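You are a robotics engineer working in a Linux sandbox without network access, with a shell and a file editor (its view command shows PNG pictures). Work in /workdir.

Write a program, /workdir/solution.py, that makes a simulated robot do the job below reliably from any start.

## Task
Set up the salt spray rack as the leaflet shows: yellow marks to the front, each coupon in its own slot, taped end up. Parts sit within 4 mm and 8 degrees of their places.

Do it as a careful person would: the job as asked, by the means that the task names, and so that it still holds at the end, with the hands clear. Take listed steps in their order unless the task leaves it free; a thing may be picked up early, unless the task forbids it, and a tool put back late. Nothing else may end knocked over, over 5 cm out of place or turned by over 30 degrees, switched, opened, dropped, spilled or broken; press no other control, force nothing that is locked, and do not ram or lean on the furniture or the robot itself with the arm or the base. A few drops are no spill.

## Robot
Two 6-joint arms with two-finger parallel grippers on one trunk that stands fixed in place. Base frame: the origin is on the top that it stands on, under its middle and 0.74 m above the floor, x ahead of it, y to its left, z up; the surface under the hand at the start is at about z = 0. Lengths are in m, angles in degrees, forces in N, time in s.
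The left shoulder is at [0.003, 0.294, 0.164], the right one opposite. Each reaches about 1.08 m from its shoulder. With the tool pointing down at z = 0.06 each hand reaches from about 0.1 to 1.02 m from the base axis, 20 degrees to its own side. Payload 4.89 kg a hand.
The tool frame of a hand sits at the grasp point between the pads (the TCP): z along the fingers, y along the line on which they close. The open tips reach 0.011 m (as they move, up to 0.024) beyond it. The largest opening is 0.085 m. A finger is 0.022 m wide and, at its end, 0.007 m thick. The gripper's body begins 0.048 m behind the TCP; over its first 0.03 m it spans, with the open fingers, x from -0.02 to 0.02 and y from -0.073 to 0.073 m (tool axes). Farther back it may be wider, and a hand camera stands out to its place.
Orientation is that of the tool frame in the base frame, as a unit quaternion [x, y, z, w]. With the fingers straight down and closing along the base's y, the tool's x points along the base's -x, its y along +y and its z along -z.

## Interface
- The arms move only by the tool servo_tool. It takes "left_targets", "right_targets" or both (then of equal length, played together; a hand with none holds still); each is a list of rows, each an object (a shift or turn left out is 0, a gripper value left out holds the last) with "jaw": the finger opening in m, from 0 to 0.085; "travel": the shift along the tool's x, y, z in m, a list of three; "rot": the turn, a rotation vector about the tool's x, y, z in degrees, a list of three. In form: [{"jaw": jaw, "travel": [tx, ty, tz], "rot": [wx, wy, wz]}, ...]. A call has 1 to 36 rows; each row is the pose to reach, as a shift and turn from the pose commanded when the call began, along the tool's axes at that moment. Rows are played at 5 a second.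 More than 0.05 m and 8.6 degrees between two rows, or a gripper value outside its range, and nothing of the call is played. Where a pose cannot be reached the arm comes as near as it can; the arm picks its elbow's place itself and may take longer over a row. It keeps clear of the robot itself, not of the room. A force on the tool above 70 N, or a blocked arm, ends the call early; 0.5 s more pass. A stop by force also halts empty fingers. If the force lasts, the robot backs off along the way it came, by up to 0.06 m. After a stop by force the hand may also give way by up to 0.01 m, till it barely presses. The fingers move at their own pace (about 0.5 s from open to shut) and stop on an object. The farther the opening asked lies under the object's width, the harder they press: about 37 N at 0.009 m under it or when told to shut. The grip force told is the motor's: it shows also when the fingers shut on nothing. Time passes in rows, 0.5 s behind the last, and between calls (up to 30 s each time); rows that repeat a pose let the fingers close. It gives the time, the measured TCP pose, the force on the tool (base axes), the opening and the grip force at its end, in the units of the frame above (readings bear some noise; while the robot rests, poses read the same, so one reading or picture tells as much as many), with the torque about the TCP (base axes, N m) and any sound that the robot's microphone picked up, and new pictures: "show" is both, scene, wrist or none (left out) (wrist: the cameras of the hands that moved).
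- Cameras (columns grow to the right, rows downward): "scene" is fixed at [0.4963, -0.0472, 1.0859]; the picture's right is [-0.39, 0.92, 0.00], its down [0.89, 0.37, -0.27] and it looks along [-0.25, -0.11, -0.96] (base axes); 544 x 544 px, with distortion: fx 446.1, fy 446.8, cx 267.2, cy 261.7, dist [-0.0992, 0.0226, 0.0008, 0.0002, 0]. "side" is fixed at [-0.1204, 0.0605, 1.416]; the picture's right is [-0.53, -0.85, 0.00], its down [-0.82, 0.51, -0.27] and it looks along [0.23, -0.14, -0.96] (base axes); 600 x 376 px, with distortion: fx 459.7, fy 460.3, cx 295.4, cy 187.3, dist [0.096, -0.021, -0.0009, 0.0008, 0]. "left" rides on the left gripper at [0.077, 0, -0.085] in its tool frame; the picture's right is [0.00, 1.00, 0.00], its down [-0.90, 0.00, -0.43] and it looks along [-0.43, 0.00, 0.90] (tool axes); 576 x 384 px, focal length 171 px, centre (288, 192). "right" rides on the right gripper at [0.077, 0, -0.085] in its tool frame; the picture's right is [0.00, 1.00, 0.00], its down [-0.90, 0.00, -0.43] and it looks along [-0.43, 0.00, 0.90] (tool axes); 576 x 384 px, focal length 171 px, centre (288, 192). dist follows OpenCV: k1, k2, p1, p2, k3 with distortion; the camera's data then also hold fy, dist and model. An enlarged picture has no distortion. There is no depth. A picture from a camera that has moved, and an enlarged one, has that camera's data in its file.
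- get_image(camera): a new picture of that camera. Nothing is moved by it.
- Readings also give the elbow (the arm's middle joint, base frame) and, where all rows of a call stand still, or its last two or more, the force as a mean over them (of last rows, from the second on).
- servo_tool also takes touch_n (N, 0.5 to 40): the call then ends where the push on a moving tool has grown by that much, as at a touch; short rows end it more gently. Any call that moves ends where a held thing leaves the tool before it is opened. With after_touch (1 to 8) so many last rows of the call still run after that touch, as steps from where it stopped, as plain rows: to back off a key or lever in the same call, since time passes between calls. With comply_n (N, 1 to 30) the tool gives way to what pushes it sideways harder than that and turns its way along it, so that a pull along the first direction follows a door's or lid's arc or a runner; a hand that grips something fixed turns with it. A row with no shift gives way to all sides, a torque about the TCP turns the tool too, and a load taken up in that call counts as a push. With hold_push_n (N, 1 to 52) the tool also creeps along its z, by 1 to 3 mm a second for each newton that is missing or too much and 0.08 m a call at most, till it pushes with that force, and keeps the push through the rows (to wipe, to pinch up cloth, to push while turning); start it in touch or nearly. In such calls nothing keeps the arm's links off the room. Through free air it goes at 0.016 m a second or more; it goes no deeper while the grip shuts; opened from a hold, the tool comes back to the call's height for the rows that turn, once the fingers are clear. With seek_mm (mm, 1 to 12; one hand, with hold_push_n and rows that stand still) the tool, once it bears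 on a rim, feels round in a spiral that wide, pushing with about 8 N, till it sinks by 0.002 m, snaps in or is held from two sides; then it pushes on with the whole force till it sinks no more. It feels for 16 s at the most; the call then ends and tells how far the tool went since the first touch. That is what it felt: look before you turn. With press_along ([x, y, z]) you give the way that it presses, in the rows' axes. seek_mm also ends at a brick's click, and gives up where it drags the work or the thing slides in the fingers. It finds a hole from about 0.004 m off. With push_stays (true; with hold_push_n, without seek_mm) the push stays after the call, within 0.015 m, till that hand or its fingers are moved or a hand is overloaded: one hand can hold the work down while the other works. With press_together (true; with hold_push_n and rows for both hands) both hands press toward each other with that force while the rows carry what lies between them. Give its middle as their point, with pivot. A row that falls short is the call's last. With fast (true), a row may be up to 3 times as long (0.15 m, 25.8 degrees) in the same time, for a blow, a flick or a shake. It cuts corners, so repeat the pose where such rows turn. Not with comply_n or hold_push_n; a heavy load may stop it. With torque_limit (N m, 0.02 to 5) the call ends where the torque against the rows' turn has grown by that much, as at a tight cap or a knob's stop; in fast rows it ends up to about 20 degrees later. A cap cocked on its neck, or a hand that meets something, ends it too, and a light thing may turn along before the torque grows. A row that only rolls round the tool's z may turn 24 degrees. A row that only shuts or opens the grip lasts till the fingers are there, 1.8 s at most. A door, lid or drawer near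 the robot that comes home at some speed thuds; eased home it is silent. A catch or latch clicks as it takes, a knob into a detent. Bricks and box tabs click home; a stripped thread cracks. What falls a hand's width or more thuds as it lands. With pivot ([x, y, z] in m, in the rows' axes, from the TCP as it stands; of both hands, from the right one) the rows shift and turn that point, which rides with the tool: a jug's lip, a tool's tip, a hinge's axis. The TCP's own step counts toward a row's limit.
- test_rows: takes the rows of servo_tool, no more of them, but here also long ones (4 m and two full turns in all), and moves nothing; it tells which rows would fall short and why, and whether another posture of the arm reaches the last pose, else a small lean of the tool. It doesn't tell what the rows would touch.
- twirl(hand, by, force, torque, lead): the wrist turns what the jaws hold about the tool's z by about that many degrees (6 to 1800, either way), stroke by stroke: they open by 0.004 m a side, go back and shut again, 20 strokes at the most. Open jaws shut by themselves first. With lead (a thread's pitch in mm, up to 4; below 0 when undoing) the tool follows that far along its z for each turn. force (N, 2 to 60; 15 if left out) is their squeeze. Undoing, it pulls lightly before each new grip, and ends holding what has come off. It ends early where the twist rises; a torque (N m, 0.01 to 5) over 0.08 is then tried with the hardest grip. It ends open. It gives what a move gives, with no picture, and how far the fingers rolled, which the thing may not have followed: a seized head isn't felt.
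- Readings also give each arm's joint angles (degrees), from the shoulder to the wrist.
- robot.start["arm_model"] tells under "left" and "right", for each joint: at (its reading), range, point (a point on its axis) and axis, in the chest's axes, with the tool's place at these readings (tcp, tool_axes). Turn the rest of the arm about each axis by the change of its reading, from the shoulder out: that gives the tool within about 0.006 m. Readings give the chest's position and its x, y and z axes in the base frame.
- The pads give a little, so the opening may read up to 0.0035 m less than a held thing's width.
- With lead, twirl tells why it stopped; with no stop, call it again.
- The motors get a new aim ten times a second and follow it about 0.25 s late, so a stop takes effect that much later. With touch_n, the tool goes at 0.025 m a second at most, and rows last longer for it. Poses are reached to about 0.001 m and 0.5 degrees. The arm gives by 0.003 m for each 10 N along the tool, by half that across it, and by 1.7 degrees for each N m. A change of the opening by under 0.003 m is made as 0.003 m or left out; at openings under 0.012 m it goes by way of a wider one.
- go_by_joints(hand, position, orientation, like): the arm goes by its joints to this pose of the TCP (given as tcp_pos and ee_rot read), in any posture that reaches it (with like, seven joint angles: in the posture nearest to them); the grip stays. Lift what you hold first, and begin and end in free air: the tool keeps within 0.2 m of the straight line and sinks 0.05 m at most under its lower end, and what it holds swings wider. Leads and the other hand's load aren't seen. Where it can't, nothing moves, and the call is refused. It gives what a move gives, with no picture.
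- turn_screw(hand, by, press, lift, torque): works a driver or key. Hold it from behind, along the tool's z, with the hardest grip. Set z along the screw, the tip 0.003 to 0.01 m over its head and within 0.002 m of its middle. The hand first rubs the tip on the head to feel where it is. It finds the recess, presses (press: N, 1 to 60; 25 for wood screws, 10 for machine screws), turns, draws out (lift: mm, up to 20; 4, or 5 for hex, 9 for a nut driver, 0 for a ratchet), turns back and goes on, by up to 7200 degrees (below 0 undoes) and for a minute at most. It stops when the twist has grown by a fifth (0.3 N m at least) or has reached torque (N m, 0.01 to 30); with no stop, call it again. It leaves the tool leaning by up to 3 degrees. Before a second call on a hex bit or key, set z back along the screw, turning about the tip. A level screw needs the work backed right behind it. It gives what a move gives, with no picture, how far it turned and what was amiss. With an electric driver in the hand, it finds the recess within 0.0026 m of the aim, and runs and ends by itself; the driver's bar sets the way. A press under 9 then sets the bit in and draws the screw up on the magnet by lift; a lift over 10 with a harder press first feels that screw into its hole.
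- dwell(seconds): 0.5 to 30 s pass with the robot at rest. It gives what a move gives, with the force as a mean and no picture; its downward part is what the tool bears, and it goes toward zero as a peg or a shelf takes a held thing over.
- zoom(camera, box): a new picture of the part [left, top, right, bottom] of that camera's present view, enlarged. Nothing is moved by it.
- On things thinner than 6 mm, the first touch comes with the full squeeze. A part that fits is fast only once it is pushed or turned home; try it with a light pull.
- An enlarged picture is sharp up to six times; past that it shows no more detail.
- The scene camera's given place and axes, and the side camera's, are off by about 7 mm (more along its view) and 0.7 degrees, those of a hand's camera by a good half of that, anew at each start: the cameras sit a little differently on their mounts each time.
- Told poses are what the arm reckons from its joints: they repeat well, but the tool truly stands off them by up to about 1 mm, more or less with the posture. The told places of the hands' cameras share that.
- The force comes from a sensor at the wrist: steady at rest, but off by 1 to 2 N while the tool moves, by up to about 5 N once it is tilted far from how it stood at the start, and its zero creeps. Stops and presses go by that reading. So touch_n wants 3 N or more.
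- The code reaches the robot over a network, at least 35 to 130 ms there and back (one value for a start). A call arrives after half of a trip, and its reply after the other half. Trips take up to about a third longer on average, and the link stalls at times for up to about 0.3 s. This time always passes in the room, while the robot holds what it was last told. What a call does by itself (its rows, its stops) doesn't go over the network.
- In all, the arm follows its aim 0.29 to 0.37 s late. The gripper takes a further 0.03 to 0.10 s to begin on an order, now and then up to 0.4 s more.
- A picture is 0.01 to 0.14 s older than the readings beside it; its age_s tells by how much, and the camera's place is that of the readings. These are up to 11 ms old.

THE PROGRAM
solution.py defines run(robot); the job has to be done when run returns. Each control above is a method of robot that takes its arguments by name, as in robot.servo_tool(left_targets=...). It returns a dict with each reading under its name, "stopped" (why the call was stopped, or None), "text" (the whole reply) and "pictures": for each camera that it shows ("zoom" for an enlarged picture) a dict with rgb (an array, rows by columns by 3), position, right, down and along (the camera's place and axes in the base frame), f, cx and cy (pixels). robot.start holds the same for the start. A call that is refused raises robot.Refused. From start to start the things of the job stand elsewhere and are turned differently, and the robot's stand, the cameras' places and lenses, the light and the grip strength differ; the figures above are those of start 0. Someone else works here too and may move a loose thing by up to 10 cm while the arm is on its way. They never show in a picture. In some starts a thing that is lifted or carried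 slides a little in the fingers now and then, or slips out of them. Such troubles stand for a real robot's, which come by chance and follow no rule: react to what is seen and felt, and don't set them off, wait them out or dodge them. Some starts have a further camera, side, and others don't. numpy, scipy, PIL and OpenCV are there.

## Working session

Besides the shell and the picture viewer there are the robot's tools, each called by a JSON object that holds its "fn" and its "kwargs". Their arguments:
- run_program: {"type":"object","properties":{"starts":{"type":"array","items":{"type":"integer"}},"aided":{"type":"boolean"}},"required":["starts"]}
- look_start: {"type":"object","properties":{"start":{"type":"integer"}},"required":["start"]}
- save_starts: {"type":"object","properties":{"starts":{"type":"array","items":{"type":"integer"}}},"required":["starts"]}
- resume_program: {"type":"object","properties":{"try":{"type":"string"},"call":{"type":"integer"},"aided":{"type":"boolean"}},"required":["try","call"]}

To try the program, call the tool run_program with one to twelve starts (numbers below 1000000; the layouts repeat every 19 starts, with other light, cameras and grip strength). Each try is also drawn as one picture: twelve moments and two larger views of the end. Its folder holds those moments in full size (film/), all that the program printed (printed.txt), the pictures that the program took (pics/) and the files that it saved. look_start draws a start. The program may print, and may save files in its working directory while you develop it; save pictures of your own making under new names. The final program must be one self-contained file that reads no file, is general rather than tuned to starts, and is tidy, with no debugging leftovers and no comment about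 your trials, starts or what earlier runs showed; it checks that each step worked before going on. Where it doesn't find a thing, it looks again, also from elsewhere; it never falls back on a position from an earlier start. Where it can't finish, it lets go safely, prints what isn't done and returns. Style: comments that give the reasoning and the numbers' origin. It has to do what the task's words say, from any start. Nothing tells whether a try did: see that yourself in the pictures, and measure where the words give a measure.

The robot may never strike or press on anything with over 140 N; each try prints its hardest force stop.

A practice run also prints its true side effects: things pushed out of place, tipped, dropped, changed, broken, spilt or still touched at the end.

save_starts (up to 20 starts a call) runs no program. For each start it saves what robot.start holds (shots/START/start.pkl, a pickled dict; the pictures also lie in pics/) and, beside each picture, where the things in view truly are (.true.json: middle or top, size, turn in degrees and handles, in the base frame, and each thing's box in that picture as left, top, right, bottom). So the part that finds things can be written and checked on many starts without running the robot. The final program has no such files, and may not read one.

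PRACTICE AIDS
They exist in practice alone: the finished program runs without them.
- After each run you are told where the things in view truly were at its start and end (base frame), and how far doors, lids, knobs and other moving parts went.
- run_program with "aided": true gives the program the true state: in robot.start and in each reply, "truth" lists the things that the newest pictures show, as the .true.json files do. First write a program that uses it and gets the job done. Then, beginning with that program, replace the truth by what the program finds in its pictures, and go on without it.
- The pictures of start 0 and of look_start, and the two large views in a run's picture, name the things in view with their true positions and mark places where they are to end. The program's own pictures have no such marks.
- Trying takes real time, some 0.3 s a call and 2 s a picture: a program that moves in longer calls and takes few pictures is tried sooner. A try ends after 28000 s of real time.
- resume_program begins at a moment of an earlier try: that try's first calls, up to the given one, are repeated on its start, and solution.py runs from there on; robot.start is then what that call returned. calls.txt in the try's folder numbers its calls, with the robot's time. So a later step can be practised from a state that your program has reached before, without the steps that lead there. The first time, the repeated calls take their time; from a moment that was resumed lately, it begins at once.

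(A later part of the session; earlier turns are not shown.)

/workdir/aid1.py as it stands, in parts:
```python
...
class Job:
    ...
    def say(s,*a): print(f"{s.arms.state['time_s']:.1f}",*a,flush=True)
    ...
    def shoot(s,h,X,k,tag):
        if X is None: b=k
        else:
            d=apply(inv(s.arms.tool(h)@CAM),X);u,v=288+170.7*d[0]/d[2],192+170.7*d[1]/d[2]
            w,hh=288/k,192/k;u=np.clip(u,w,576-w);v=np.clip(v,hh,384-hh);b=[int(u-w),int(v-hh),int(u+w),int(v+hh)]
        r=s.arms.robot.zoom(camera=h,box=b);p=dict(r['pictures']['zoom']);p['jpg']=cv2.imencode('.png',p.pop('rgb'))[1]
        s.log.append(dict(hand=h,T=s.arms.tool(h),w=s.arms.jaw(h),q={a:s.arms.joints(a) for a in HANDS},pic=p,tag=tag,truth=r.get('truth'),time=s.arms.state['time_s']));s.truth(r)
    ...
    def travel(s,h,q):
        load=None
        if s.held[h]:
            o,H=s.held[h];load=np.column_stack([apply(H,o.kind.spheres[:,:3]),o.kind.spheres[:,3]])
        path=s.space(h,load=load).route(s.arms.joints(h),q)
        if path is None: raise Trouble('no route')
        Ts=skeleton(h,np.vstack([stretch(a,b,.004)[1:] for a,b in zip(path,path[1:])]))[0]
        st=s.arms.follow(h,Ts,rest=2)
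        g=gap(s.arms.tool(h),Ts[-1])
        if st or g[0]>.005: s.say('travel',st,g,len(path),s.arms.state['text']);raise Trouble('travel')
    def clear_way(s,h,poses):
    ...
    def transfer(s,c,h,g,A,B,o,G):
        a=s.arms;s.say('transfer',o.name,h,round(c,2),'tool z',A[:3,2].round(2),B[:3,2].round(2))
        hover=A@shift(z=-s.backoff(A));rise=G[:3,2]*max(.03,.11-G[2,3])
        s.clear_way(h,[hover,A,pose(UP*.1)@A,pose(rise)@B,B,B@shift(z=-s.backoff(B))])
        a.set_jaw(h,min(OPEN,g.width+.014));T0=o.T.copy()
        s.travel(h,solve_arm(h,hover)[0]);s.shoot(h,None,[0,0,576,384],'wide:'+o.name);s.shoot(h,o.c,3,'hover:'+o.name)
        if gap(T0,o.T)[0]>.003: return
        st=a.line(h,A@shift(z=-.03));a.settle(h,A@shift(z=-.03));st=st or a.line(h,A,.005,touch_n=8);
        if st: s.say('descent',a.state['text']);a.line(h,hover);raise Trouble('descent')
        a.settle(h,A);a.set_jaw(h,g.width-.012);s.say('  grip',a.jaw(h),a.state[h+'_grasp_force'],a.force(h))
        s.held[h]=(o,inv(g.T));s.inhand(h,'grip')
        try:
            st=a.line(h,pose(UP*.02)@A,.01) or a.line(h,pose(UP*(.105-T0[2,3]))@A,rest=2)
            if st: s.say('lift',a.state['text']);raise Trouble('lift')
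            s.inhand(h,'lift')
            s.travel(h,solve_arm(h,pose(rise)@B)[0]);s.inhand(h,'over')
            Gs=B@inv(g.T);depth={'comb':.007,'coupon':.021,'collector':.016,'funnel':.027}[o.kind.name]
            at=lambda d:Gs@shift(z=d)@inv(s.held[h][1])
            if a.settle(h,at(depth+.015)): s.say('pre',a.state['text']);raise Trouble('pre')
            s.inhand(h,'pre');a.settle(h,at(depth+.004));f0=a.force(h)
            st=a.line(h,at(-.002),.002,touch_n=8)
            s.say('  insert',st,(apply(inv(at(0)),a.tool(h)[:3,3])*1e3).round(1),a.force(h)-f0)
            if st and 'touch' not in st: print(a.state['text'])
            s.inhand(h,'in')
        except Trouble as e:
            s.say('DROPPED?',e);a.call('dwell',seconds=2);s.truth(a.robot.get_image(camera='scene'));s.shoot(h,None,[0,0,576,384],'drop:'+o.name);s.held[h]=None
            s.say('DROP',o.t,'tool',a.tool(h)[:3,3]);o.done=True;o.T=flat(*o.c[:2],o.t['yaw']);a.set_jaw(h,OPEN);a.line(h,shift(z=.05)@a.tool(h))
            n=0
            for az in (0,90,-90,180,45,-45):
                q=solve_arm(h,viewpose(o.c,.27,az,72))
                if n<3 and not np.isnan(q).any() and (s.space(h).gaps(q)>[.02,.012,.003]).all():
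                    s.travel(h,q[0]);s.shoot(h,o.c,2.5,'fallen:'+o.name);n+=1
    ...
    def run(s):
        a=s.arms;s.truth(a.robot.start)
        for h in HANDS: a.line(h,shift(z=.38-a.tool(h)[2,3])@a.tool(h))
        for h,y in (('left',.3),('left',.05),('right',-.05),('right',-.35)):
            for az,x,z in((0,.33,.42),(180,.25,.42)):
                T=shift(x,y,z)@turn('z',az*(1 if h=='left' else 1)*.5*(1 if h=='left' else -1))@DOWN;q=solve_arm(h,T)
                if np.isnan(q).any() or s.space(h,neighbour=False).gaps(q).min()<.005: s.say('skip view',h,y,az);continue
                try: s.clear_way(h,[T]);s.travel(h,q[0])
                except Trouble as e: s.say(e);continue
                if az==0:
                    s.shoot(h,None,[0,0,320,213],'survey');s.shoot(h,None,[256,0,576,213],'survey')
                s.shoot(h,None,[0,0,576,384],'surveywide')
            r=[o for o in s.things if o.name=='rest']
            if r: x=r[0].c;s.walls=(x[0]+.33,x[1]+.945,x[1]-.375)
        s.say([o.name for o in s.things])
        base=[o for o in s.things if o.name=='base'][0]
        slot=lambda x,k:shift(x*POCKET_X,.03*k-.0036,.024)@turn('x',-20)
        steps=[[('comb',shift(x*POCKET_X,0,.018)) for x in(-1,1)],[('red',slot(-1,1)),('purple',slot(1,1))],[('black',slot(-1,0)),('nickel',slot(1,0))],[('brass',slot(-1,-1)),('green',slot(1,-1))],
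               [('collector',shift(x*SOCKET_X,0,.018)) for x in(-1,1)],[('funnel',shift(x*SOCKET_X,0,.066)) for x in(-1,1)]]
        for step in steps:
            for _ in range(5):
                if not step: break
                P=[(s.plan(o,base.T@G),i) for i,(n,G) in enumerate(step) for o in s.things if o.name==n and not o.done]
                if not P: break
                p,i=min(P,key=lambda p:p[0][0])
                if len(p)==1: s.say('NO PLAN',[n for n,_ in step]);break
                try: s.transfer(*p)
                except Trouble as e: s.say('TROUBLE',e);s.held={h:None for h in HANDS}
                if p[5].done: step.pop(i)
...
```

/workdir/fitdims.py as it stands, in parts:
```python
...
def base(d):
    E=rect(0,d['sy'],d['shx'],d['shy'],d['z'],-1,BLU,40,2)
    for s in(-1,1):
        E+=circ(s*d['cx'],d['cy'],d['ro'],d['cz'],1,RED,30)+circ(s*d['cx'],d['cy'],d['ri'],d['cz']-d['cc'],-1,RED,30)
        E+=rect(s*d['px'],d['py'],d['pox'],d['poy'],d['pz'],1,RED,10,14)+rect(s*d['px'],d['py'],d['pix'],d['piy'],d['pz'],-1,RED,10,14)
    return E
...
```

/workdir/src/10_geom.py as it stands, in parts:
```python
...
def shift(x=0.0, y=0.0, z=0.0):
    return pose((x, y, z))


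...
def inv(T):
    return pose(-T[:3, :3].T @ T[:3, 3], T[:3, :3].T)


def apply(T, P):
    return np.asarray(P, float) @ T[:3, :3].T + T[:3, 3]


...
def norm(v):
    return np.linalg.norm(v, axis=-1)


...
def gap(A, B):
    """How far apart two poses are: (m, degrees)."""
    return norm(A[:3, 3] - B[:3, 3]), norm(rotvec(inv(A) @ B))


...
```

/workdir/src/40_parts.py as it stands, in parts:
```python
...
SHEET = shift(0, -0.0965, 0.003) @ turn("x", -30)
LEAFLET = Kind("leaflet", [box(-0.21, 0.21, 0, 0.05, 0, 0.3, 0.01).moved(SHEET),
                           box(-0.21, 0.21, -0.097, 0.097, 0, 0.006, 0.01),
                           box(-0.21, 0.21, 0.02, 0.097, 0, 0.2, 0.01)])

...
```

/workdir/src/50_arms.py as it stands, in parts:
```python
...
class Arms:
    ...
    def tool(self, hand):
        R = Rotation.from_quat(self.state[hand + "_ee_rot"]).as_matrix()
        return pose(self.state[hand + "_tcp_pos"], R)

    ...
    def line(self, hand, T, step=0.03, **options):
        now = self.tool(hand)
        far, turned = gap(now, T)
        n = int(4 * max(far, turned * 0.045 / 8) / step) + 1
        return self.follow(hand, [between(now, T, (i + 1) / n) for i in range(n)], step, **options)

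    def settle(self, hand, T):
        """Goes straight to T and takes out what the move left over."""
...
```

{"fn": "run_program", "kwargs": {"starts": [12,3], "aided": true}}

```text
start 12: the program ran to its end; ended at 523 s after 404 calls; force stops 0; side effects: none; picture: runs/005_start12/film.png
truly, at the start (base frame, m): salt rack base middle [0.254, 0.025, 0.017], turned -89.0 degrees; brass test coupon middle [0.349, 0.354, 0.042], turned -77.0 degrees; black test coupon middle [0.264, 0.419, 0.042], turned -77.0 degrees; red test coupon middle [0.367, 0.274, 0.042], turned -77.0 degrees; green test coupon middle [0.301, 0.259, 0.042], turned -77.0 degrees; nickel test coupon middle [0.331, 0.434, 0.042], turned -77.0 degrees; purple test coupon middle [0.283, 0.339, 0.042], turned -77.0 degrees; slotted comb middle [0.253, -0.208, 0.013], turned 172.0 degrees; fog collector middle [0.137, -0.292, 0.038], turned -56.0 degrees; fog funnel middle [0.44, 0.051, 0.036], turned -42.0 degrees; slotted comb middle [0.43, -0.083, 0.013], turned -22.0 degrees; fog collector middle [0.27, -0.422, 0.038], turned -171.0 degrees; fog funnel middle [0.437, -0.383, 0.036], turned 124.0 degrees; leaflet middle [0.628, -0.001, 0.133], turned -89.0 degrees; funnel rest middle [0.41, -0.26, 0.017], turned -90.0 degrees
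truly, at the end (base frame, m): salt rack base middle [0.254, 0.025, 0.017], turned -89.0 degrees; brass test coupon middle [0.234, 0.068, 0.058], turned -89.0 degrees; black test coupon middle [0.264, 0.07, 0.058], turned -89.0 degrees; red test coupon middle [0.294, 0.069, 0.058], turned -89.0 degrees; green test coupon middle [0.236, -0.019, 0.058], turned -89.0 degrees; nickel test coupon middle [0.266, -0.018, 0.058], turned -89.0 degrees; purple test coupon middle [0.296, -0.018, 0.058], turned -89.0 degrees; slotted comb middle [0.253, 0.069, 0.031], turned -89.0 degrees; fog collector middle [0.251, 0.15, 0.056], turned 116.0 degrees; fog funnel middle [0.256, -0.1, 0.103], turned -74.0 degrees; slotted comb middle [0.255, -0.019, 0.031], turned -89.0 degrees; fog collector middle [0.257, -0.1, 0.056], turned -165.0 degrees; fog funnel middle [0.252, 0.15, 0.103], turned -164.0 degrees; coupon stand middle [0.316, 0.346, 0.01], turned -77.0 degrees; leaflet middle [0.628, -0.001, 0.133], turned -89.0 degrees
aw 0.0319 38.7 [-0.6 -0.1 -0.5]
388.1    pre in hand [-0.1 -0.8 -0.2] tilt 0 0 yaw -165.0 -14 jaw 0.0319 39.0 [-0.1 -0.1  0.1]
395.2   insert None [-0.2  0.1  0.3] [-0.6  1.8  4.2]
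395.2    in in hand [-0.5  0.1 -0.8] tilt 0 0 yaw -165.0 -14 jaw 0.0319 39.1 [-0.9  2.1  4.1]
398.4   placed [125.    0.8  56. ] 0 -76.0
398.4 transfer collector left 2.06 tool z [ 0.02 -0.26 -0.97] [ 0.06  0.25 -0.97]
398.4 park right [  60.   -20.    70.    50.    90.  -136.3] 4.383531454488221e-10
417.1   grip 0.0319 38.9 [-0.3  0.4 -0.1]
417.1    grip in hand [ 0.  -0.8  0.3] tilt 0 0 yaw -56.0 -86 jaw 0.0319 38.9 [-0.3  0.4 -0.1]
419.9    lift in hand [ 0.2 -0.6  0.8] tilt 0 0 yaw -56.0 -86 jaw 0.0319 39.2 [-0.3  0.  -1. ]
426.2    over in hand [-0.3  0.5 -0.6] tilt 1 0 yaw 116.0 76 jaw 0.0315 38.8 [-0.3  0.  -0.2]
430.7    pre in hand [-0.6  0.5 -0.5] tilt 0 0 yaw 116.0 76 jaw 0.0315 39.2 [-0.8  1.1 -0.4]
437.7   insert None [0.2 0.1 0.4] [-0.4  0.6  6.6]
437.7    in in hand [-0.3  0.7 -0.9] tilt 0 0 yaw 116.0 76 jaw 0.0315 39.4 [-0.9  1.4  6.7]
441.0   placed [-125.    -0.8   56. ] 0 205.0
441.0 transfer funnel left 1.32 tool z [-0.  0. -1.] [ 0.  0. -1.]
457.8   grip 0.0555 38.3 [-0.5 -0.2  1. ]
457.8    grip in hand [ 0.6  0.5 -0.5] tilt 0 0 yaw -42.0 93 jaw 0.0555 38.3 [-0.5 -0.2  1. ]
460.8    lift in hand [ 0.9  0.  -0.3] tilt 1 0 yaw -42.0 93 jaw 0.0555 38.0 [-0.6 -0.4 -0.7]
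463.4    over in hand [ 0.4  0.1 -0.8] tilt 1 0 yaw -74.0 61 jaw 0.0555 38.4 [-0.1  0.6  0.2]
467.3    pre in hand [ 0.7  0.7 -0. ] tilt 1 0 yaw -74.0 61 jaw 0.0555 38.6 [ 0.1 -0.4  0.1]
475.3   insert None [-0.1 -0.4 -0.7] [-0.2  2.1  6.7]
475.3    in in hand [ 1.2 -0.  -0.3] tilt 1 0 yaw -74.0 61 jaw 0.0555 38.5 [-0.4  2.2  6.8]
478.6   placed [125.   -0.2 103. ] 0 15.0
478.6 transfer funnel right 1.89 tool z [-0.  0. -1.] [-0. -0. -1.]
478.6 park left [ 60.  -20.   70.   50.   90.  116.4] 0.0
500.9   grip 0.0543 37.7 [0.6 0.1 0.8]
500.9    grip in hand [-0.6  0.6 -0.1] tilt 0 0 yaw 124.0 124 jaw 0.0543 37.7 [0.6 0.1 0.8]
504.0    lift in hand [-0.1  0.3 -0.1] tilt 1 0 yaw 124.0 124 jaw 0.0543 37.2 [ 0.8  0.3 -0.4]
507.9    over in hand [-0.1  0.  -0.5] tilt 1 0 yaw -164.0 -164 jaw 0.0543 37.2 [ 1.5 -0.1  0.1]
511.9    pre in hand [-0.3  0.7  0.3] tilt 1 0 yaw -164.0 -164 jaw 0.0543 37.6 [ 1.5 -0.1  0.3]
519.9   insert None [ 0.5 -0.3 -0.8] [-1.2  0.7  7.1]
519.9    in in hand [-0.3  0.6 -0.2] tilt 0 0 yaw -164.0 -164 jaw 0.0543 37.5 [0.4 0.5 7.2]
523.1   placed [-125.     0.2  103. ] 0 -75.0

start 3: the program ran to its end; ended at 496 s after 389 calls; force stops 0; side effects: none; picture: runs/005_start3/film.png
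truly, at the start (base frame, m): salt rack base middle [0.282, 0.061, 0.017], turned -86.0 degrees; brass test coupon middle [0.304, 0.381, 0.042], turned -93.0 degrees; black test coupon middle [0.241, 0.467, 0.042], turned -93.0 degrees; red test coupon middle [0.3, 0.3, 0.042], turned -93.0 degrees; green test coupon middle [0.232, 0.303, 0.042], turned -93.0 degrees; nickel test coupon middle [0.309, 0.463, 0.042], turned -93.0 degrees; purple test coupon middle [0.236, 0.385, 0.042], turned -93.0 degrees; slotted comb middle [0.422, -0.117, 0.013], turned -2.0 degrees; fog collector middle [0.247, -0.185, 0.038], turned -85.0 degrees; fog funnel middle [0.184, -0.26, 0.036], turned 3.0 degrees; slotted comb middle [0.4, -0.425, 0.013], turned 68.0 degrees; fog collector middle [0.298, -0.148, 0.038], turned 175.0 degrees; fog funnel middle [0.427, 0.094, 0.036], turned 2.0 degrees; leaflet middle [0.595, 0.068, 0.133], turned -90.0 degrees; coupon stand middle [0.27, 0.383, 0.01], turned -93.0 degrees; funnel rest middle [0.41, -0.26, 0.017], turned -90.0 degrees
truly, at the end (base frame, m): salt rack base middle [0.282, 0.061, 0.017], turned -86.0 degrees; brass test coupon middle [0.284, 0.104, 0.025], turned -86.0 degrees; black test coupon middle [0.304, 0.104, 0.025], turned 90.0 degrees; red test coupon middle [0.375, 0.121, 0.014], turned -114.0 degrees; green test coupon middle [0.265, 0.015, 0.058], turned -86.0 degrees; nickel test coupon middle [0.295, 0.018, 0.058], turned 94.0 degrees; purple test coupon middle [0.325, 0.02, 0.058], turned -86.0 degrees; slotted comb middle [0.459, -0.073, 0.013], turned -7.0 degrees; fog collector middle [0.273, 0.185, 0.056], turned -55.0 degrees; fog funnel middle [0.291, -0.063, 0.103], turned 19.0 degrees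; slotted comb middle [0.285, 0.017, 0.031], turned -86.0 degrees; fog collector middle [0.29, -0.064, 0.056], turned -177.0 degrees; fog funnel middle [0.273, 0.186, 0.103], turned 18.0 degrees; funnel rest middle [0.41, -0.26, 0.017], turned -90.0 degrees; leaflet middle [0.595, 0.068, 0.133], turned -90.0 degrees
.7   grip 0.0561 29.3 [-0.2 -0.6 -0.2]
422.7    grip in hand [-0.1  0.   0.7] tilt 0 0 yaw 2.0 167 jaw 0.0561 29.3 [-0.2 -0.6 -0.2]
425.6    lift in hand [-0.2  0.3  0.7] tilt 0 0 yaw 2.0 167 jaw 0.0561 29.0 [-0.7  0.3 -1. ]
430.2    over in hand [0.  0.4 0.7] tilt 0 0 yaw 18.0 -176 jaw 0.0561 28.6 [-0.6  0.5 -0.7]
434.1    pre in hand [-0.6  0.5  0.3] tilt 0 1 yaw 18.0 -176 jaw 0.0561 28.8 [-0.3 -0.1 -0.1]
442.1   insert None [ 0.4 -0.9 -1.3] [-0.3 -0.9  6.5]
442.1    in in hand [-0.8  0.6  0.3] tilt 0 0 yaw 18.0 -176 jaw 0.0561 28.6 [-0.2 -0.9  6.6]
445.4   placed [-125.3   -0.3  103. ] 0 104.0
445.4 transfer funnel left 1.47 tool z [-0.  0. -1.] [-0.  0. -1.]
445.4 park right [  45.     0.    50.    50.    90.  -125.1] 6.966845156330947e-10
475.9   grip 0.0557 28.5 [0.4 0.  1.4]
475.9    grip in hand [-0.3 -0.7  0.4] tilt 0 0 yaw 3.0 138 jaw 0.0557 28.5 [0.4 0.  1.4]
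478.7    lift in hand [-0.5 -0.4  1.1] tilt 0 0 yaw 3.0 138 jaw 0.0557 28.6 [ 0.4 -0.2  0.1]
481.1    over in hand [-0.4  0.3  0.3] tilt 0 0 yaw 19.0 154 jaw 0.0557 28.7 [ 0.2 -0.5  0.7]
485.0    pre in hand [-0.3  0.1  0.3] tilt 1 0 yaw 19.0 154 jaw 0.0557 28.6 [ 0.  -0.3  0.1]
493.3   insert stopped in row 17 (left hand): the force on the tool changed by as much as was asked; the commanded pose now lies on the row's line, as far along as the tool got [-0.   0.  -1.5] [-0.8 -0.5  0.8]
time_s: 493.3
left_tcp_pos: [0.2907, -0.0637, 0.1414]
left_ee_rot: [0.975, -0.224, 0.001, -0.001]
left_contact_force: [-0.1, -0.3, 1.3]
left_torque: [0.03, -0.03, 0.01]
left_gripper_width: 0.0557
left_grasp_force: 28.7
left_joint angles: [50.1, 10.9, 0.0, 109.4, 120.4, 90.1, -155.8]
left_elbow: [0.1061, 0.354, 0.5809]
right_tcp_pos: [0.2489, -0.0413, 0.5997]
right_ee_rot: [0.996, -0.085, -0.002, 0.001]
right_contact_force: [0.0, 0.0, -0.4]
right_torque: [0.01, -0.01, -0.01]
right_gripper_width: 0.0649
right_grasp_force: 0.2
right_joint angles: [45.0, 0.4, 0.0, 49.3, 49.5, 89.9, -125.2]
right_elbow: [0.0571, -0.4128, 0.589]
left joints allow a turn about the tool's z of: [20.0, -330.0]
chest position: [-0.0001, -0.0001, 0.1641]
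chest axes: [[1.0, 0.0, 0.0], [0.0, 1.0, 0.0], [0.0, 0.0, 1.0]]
head pan, tilt: [4.3, 64.3]
stopped in row 17 (left hand): the force on the tool changed by as much as was asked; the commanded pose now lies on the row's line, as far along as the tool got
493.3    in in hand [-0.1 -0.7  0.5] tilt 0 0 yaw 19.0 154 jaw 0.0557 28.7 [-0.1 -0.3  1.3]
496.2   placed [124.3   0.3 103. ] 0 105.0
```

```bash
cd /workdir && head -n 75 runs/005_start3/printed.txt | cut -c1-220; echo; head -50 runs/005_start12/printed.txt | cut -c1-200; du -sh runs/*
```

```text
15.8 park left [ 60.  -20.   95.   75.   90.  133.7] 0.0
20.2 park left [ 75. -20.  95.  75.  90. 134.] 0.0
33.8 ['base', 'brass', 'black', 'red', 'green', 'nickel', 'purple', 'comb', 'collector', 'funnel', 'comb', 'collector', 'funnel', 'leaflet', 'stand', 'rest']
33.8 transfer comb left 1.92 tool z [ 0.  0. -1.] [ 0.  0. -1.]
47.2 descent time_s: 47.2
left_tcp_pos: [0.422, -0.1177, 0.0418]
left_ee_rot: [-0.694, 0.72, -0.001, -0.001]
left_contact_force: [-1.1, -0.4, 0.7]
left_torque: [0.07, -0.11, 0.0]
left_gripper_width: 0.0724
left_grasp_force: 0.1
left_joint angles: [44.1, 31.9, 0.0, 96.0, 128.0, 89.9, 132.0]
left_elbow: [0.2159, 0.259, 0.525]
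right_tcp_pos: [0.2501, -0.3506, 0.4207]
right_ee_rot: [0.705, 0.709, 0.0, 0.001]
right_contact_force: [-0.2, -0.2, -0.2]
right_torque: [0.06, -0.04, -0.02]
right_gripper_width: 0.0851
right_grasp_force: 0.0
right_joint angles: [-21.3, -43.3, 0.0, 104.5, 61.2, 90.1, 68.3]
right_elbow: [-0.2091, -0.3078, 0.4731]
left joints allow a turn about the tool's z of: [300.0, -40.0]
chest position: [-0.0001, -0.0001, 0.1641]
chest axes: [[1.0, 0.0, 0.0], [0.0, 1.0, 0.0], [0.0, 0.0, 1.0]]
head pan, tilt: [4.3, 64.3]
stopped in row 6 (left hand): the force on the tool changed by as much as was asked; the commanded pose now lies on the row's line, as far along as the tool got
48.5 TROUBLE descent
48.5 transfer comb left 1.77 tool z [ 0.  0. -1.] [ 0.  0. -1.]
52.0 MOVED comb [ 0.422 -0.117  0.013] [ 0.459 -0.073  0.013] -7.0 0
52.0 transfer comb right 2.21 tool z [ 0. -0. -1.] [-0. -0. -1.]
52.0 park left [ 45.   15.   40.   55.   90.  132.5] 0.0
72.9   grip 0.0581 28.1 [-0.3  0.  -0.3]
72.9    grip in hand [-0.8 -0.3  0.4] tilt 0 1 yaw 68.0 68 jaw 0.0581 28.1 [-0.3  0.  -0.3]
75.9    lift in hand [-1.1 -0.2  0.7] tilt 1 0 yaw 68.0 68 jaw 0.0581 29.1 [-0.3  0.3 -2.1]
83.4    over in hand [-1.6  0.5  0.3] tilt 0 0 yaw -86.0 -86 jaw 0.0581 28.5 [ 0.3 -0.3 -1.1]
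88.1    pre in hand [-1.9  0.8  0.4] tilt 1 0 yaw -86.0 -86 jaw 0.0581 29.0 [ 0.   0.2 -1.8]
88.1 SLID
93.8   insert stopped in row 6 (right hand): the force on the tool changed by as much as was asked; the commanded pose now lies on the row's line, as far along as the tool got [-0.1 -0.2 -6.4] [ 0.2  0.3 -0.1]
time_s: 93.8
left_tcp_pos: [0.3402, -0.0485, 0.5566]
left_ee_rot: [-0.691, 0.723, -0.003, -0.002]
left_contact_force: [0.2, -1.0, 0.1]
left_torque: [0.15, 0.02, 0.0]
left_gripper_width: 0.0724
left_grasp_force: 0.1
left_joint angles: [44.8, 14.2, 0.0, 41.4, 55.9, 89.8, 132.2]
left_elbow: [0.1291, 0.342, 0.576]
right_tcp_pos: [0.2867, 0.0183, 0.0548]
right_ee_rot: [0.999, 0.036, 0.002, -0.002]
right_contact_force: [-0.3, 0.1, -1.6]
right_torque: [-0.04, -0.06, 0.0]
right_gripper_width: 0.0581
right_grasp_force: 28.9
right_joint angles: [46.9, 13.6, 0.0, 122.1, 136.0, 89.9, -137.3]
right_elbow: [0.1229, -0.342, 0.5771]
right joints allow a turn about the tool's z of: [310.0, -30.0]
chest position: [-0.0001, -0.0001, 0.1641]
chest axes: [[1.0, 0.0, 0.0], [0.0, 1.0, 0.0], [0.0, 0.0, 1.0]]
head pan, tilt: [4.3, 64.3]
stopped in row 6 (right hand): the force on the tool changed by as much as was asked; the commanded pose now lies on the row's line, as far along as the tool got
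93.8    in in hand [ 0.1 -0.6 -0.6] tilt 0 0 yaw -85.0 -86 jaw 0.0581 28.9 [-0.3  0.1 -1.6]
96.8 MOVED comb [0.285 0.018 0.038] [0.284 0.017 0.031] -86.0 0
96.8   placed [44.  -1.1 31. ] 0 0.0
96.8 NO PLAN ['comb']
96.8 transfer red right 1.39 tool z [-0.  0. -1.] [-0.34 -0.02 -0.94]
96.8 park left [ 45.    0.   50.   50.   90.  132.2] 0.0
111.3   grip 0.0499 28.9 [-0.1  0.2  0.1]
111.3    grip in hand [ 0.1  0.  -0.5] tilt 0 0 yaw -93.0 87 jaw 0.0499 28.9 [-0.1  0.2  0.1]
114.2    lift in hand [-0.2  0.1 -0.1] tilt 0 0 yaw -94.0 87 jaw 0.0499 28.7 [ 0.1  0.1 -1.7]
116.4    over in hand [-0.8  0.3 -0.2] tilt 20 20 yaw -86.0 94 jaw 0.0499 28.7 [-0.6  1.6 -1.1]
120.7    pre in hand [-0.8 -0.1  0.7] tilt 20 20 yaw -86.0 94 jaw 0.0499 28.6 [-1.4  1.2 -1.1]
128.2   insert None [ 0.4 -0.   1.7] [0.3 0.  1.1]
128.2    in in hand [-0.7  0.7  0.8] tilt 20 20 yaw -86.0 94 jaw 0.0499 28.6 [-0.5  1.5 -0.2]
131.0 MOVED red [0.317 0.107 0.057] [0.364 0.121 0.016] -114.0 106
131.0   placed [-54.1  86.   16. ] 106 -28.0

17.0 park left [ 60.  -20.   95.   75.   90.  133.9] 0.0
21.4 park left [ 75.  -20.   95.   75.   90.  133.7] 0.0
34.7 ['base', 'brass', 'black', 'red', 'green', 'nickel', 'purple', 'comb', 'collector', 'funnel', 'comb', 'collector', 'funnel', 'leaflet', 'rest', 'stand']
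34.7 transfer comb left 1.87 tool z [ 0.  0. -1.] [ 0.  0. -1.]
53.8   grip 0.0581 38.8 [ 0.3 -0.5  1.3]
53.8    grip in hand [-0.   0.4  0.4] tilt 0 0 yaw -22.0 -22 jaw 0.0581 38.8 [ 0.3 -0.5  1.3]
56.8    lift in hand [0.3 0.1 0. ] tilt 0 0 yaw -22.0 -22 jaw 0.0581 38.5 [-0.4  0.  -2.2]
59.7    over in hand [ 0.6  0.  -0.2] tilt 0 0 yaw -89.0 -89 jaw 0.0581 38.8 [ 0.3 -0.4 -1.1]
64.3    pre in hand [0.7 0.  0.6] tilt 1 0 yaw -89.0 -89 jaw 0.0581 38.5 [ 0.1  0.3 -0.8]
70.3   insert stopped in row 7 (left hand): the force on the tool changed by as much as was asked; the commanded pose now lies on the row's line, as far along as the tool got [-0.3 -0.1 -0.4] [0.3 0. 
time_s: 70.3
left_tcp_pos: [0.2551, -0.0191, 0.0484]
left_ee_rot: [-0.009, 1.0, -0.001, 0.0]
left_contact_force: [0.3, -0.1, 1.2]
left_torque: [-0.01, 0.05, 0.04]
left_gripper_width: 0.0581
left_grasp_force: 38.9
left_joint angles: [49.8, 12.9, 0.0, 124.4, 137.4, 90.0, 50.9]
left_elbow: [0.1159, 0.343, 0.5779]
right_tcp_pos: [0.2501, -0.3497, 0.4198]
right_ee_rot: [0.708, 0.706, -0.001, 0.001]
right_contact_force: [1.4, -0.1, -0.4]
right_torque: [0.04, 0.19, 0.01]
right_gripper_width: 0.0851
right_grasp_force: 0.1
right_joint angles: [-21.0, -43.3, 0.0, 104.5, 61.3, 90.0, 69.1]
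right_elbow: [-0.2101, -0.3089, 0.473]
left joints allow a turn about the tool's z of: [220.0, -120.0]
chest position: [0.0, -0.0, 0.164]
chest axes: [[1.0, 0.0, 0.0], [0.0, 1.0, 0.0], [0.0, 0.0, 1.0]]
stopped in row 7 (left hand): the force on the tool changed by as much as was asked; the commanded pose now lies on the row's line, as far along as the tool got
70.3    in in hand [0.1 0.1 0.4] tilt 0 0 yaw -89.0 -89 jaw 0.0581 38.9 [ 0.3 -0.1  1.2]
73.3   placed [44.   0.2 31. ] 0 0.0
73.3 transfer comb left 1.95 tool z [-0.04 -0.26 -0.97] [ 0.26  0.   -0.97]
73.3 park right [  0.  -40.   90.   50.   90.   69.1] 0.0
90.5   grip 0.0581 38.6 [ 0.4 -0.5 -0.1]
90.5    grip in hand [-0.2 -1.1 -0.1] tilt 0 0 yaw 172.0 172 jaw 0.0581 38.6 [ 0.4 -0.5 -0.1]
93.5    lift in hand [ 0.2 -0.9 -0.1] tilt 0 0 yaw 172.0 172 jaw 0.0581 39.0 [ 0.3 -0.6 -1.1]
97.3    over in hand [ 0.3  0.3 -0.7] tilt 0 0 yaw -89.0 -89 jaw 0.0581 39.3 [ 0.4 -0.6 -0.3]
101.8    pre in hand [ 0.5  0.1 -1.1] tilt 0 0 yaw -89.0 -89 jaw 0.0581 38.8 [ 0.2  0.5 -0.2]
107.9   insert None [-0.6 -0.2  0.5] [1.2 0.4 4.1]
107.9    in in hand [ 0.8  0.2 -0.6] tilt 0 0 yaw -89.0 -89 jaw 0.0581 38.8 [1.3 0.9 3.4]
111.3   placed [-44.   -0.2  31. ] 0 0.0
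111.3 transfer red left 1.45 tool z [ 0.  0. -1.] [-0.34 -0.01 -0.94]
127.0   grip 0.0502 38.9 [-0.6  0.2  0.7]
127.0    grip in hand [-0.4  0.2 -0.3] tilt 0 0 yaw -77.0 -77 jaw 0.0502 38.9 [-0.6  0.2  0.7]
129.9    lift in hand [-1.  -0.2  0.3] tilt 0 0 yaw -77.0 -77 jaw 0.0502 38.4 [ 0.3 -0.1 -1. ]
132.1    over in hand [-0.4  0.1  1. ] tilt 20 20 yaw -89.0 -89 jaw 0.0502 38.7 [-1.  -0.3 -0.7]
136.4    pre in hand [-0.5  0.5  0.9] tilt 20 20 yaw -89.0 -89 jaw 0.0502 38.6 [-0.8 -0.2 -0.2]
143.8   insert None [-0.2  0.  -0.1] [0.  1.4 6. ]
11M	runs/002_start2
64M	runs/003_start12
9.1M	runs/004_start12
72M	runs/005_start12
72M	runs/005_start3
```

View /workdir/runs/005_start12/film.png

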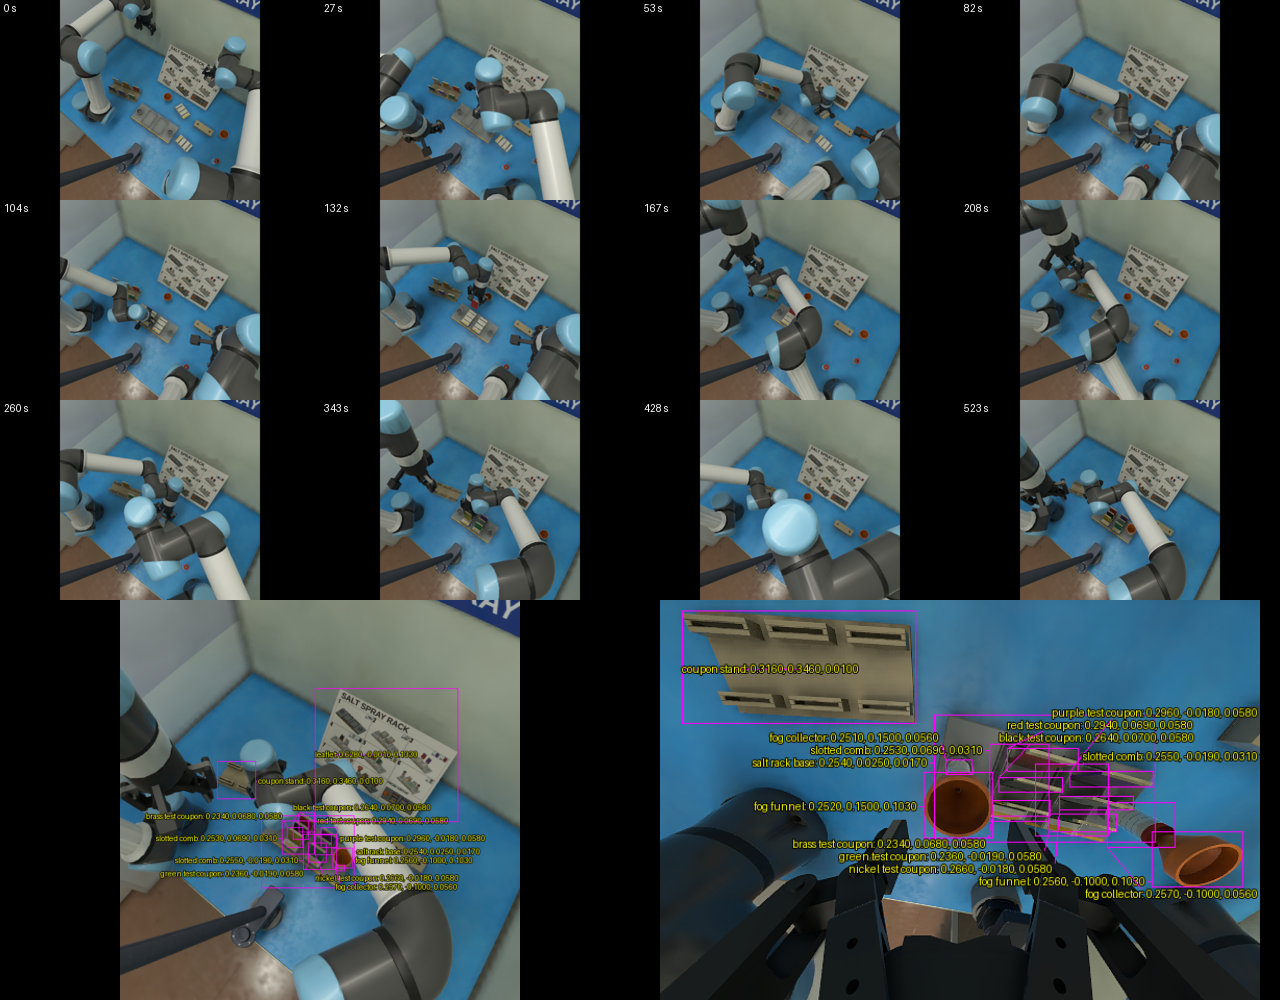

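```bash
cd /workdir && df -h . | tail -1 && python3 - <<'E'
s=open('aid1.py').read()
s=s.replace("""            if st and 'touch' not in st: print(a.state['text'])\n""","")
s=s.replace("s.say('  insert',st,","s.say('  insert',st and st[:60],")
s=s.replace("s.arms.state['text']","s.arms.state['stopped'],s.arms.tool(h)[:3,3],{k:v for k,v in s.arms.state.items() if 'sound' in k}").replace("a.state['text']","a.state['stopped'],a.tool(h)[:3,3],a.state['text'].split('chest axes')[1]")
s=s.replace("""st=a.line(h,A@shift(z=-.03));a.settle(h,A@shift(z=-.03));st=st or""","""st=a.line(h,A@shift(z=-.035),rest=2);s.shoot(h,o.c,2,'near:'+o.name)
        if gap(T0,o.T)[0]>.003: a.line(h,hover);return
        a.settle(h,A@shift(z=-.035));st=st or""")
s=s.replace("""a.settle(h,A);a.set_jaw""","""a.settle(h,A);s.shoot(h,o.c,2,'around:'+o.name)
        if gap(T0,o.T)[0]>.003: a.line(h,hover);return
        a.set_jaw""")
s=s.replace("""        for step in steps:
            for _ in range(5):""","""        for step in steps:
            if step[0][0] not in('comb','collector','funnel'): step=[x for x in step if any(o.name=='comb' and norm(apply(inv(base.T),o.c)[:2]-[x[1][0,3],0])<.005 for o in s.things)]
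            if step and step[0][0]=='funnel': step=[x for x in step if any(o.name=='collector' and norm(apply(inv(base.T),o.c)[:2]-[x[1][0,3],0])<.005 for o in s.things)]
            for _ in range(5):""")
open('aid1.py','w').write(s)
s=open('src/40_parts.py').read()
s=s.replace("0, 0.3, 0.01)","0, 0.3, 0.003)").replace("0, 0.006, 0.01)","0, 0.006, 0.003)").replace("0, 0.2, 0.01)","0, 0.2, 0.003)")
open('src/40_parts.py','w').write(s)
E
cat src/10_geom.py src/20_kin.py src/30_solids.py src/40_parts.py src/50_arms.py src/55_plan.py aid1.py > solution.py; python3 fake.py 12
```

```text
/dev/vda        252G  1.7G   80G   3% /
12 4 76 136 P P comb:l1.87 comb:l1.95 P coll:l1.82 P coll:l2.06 P
```

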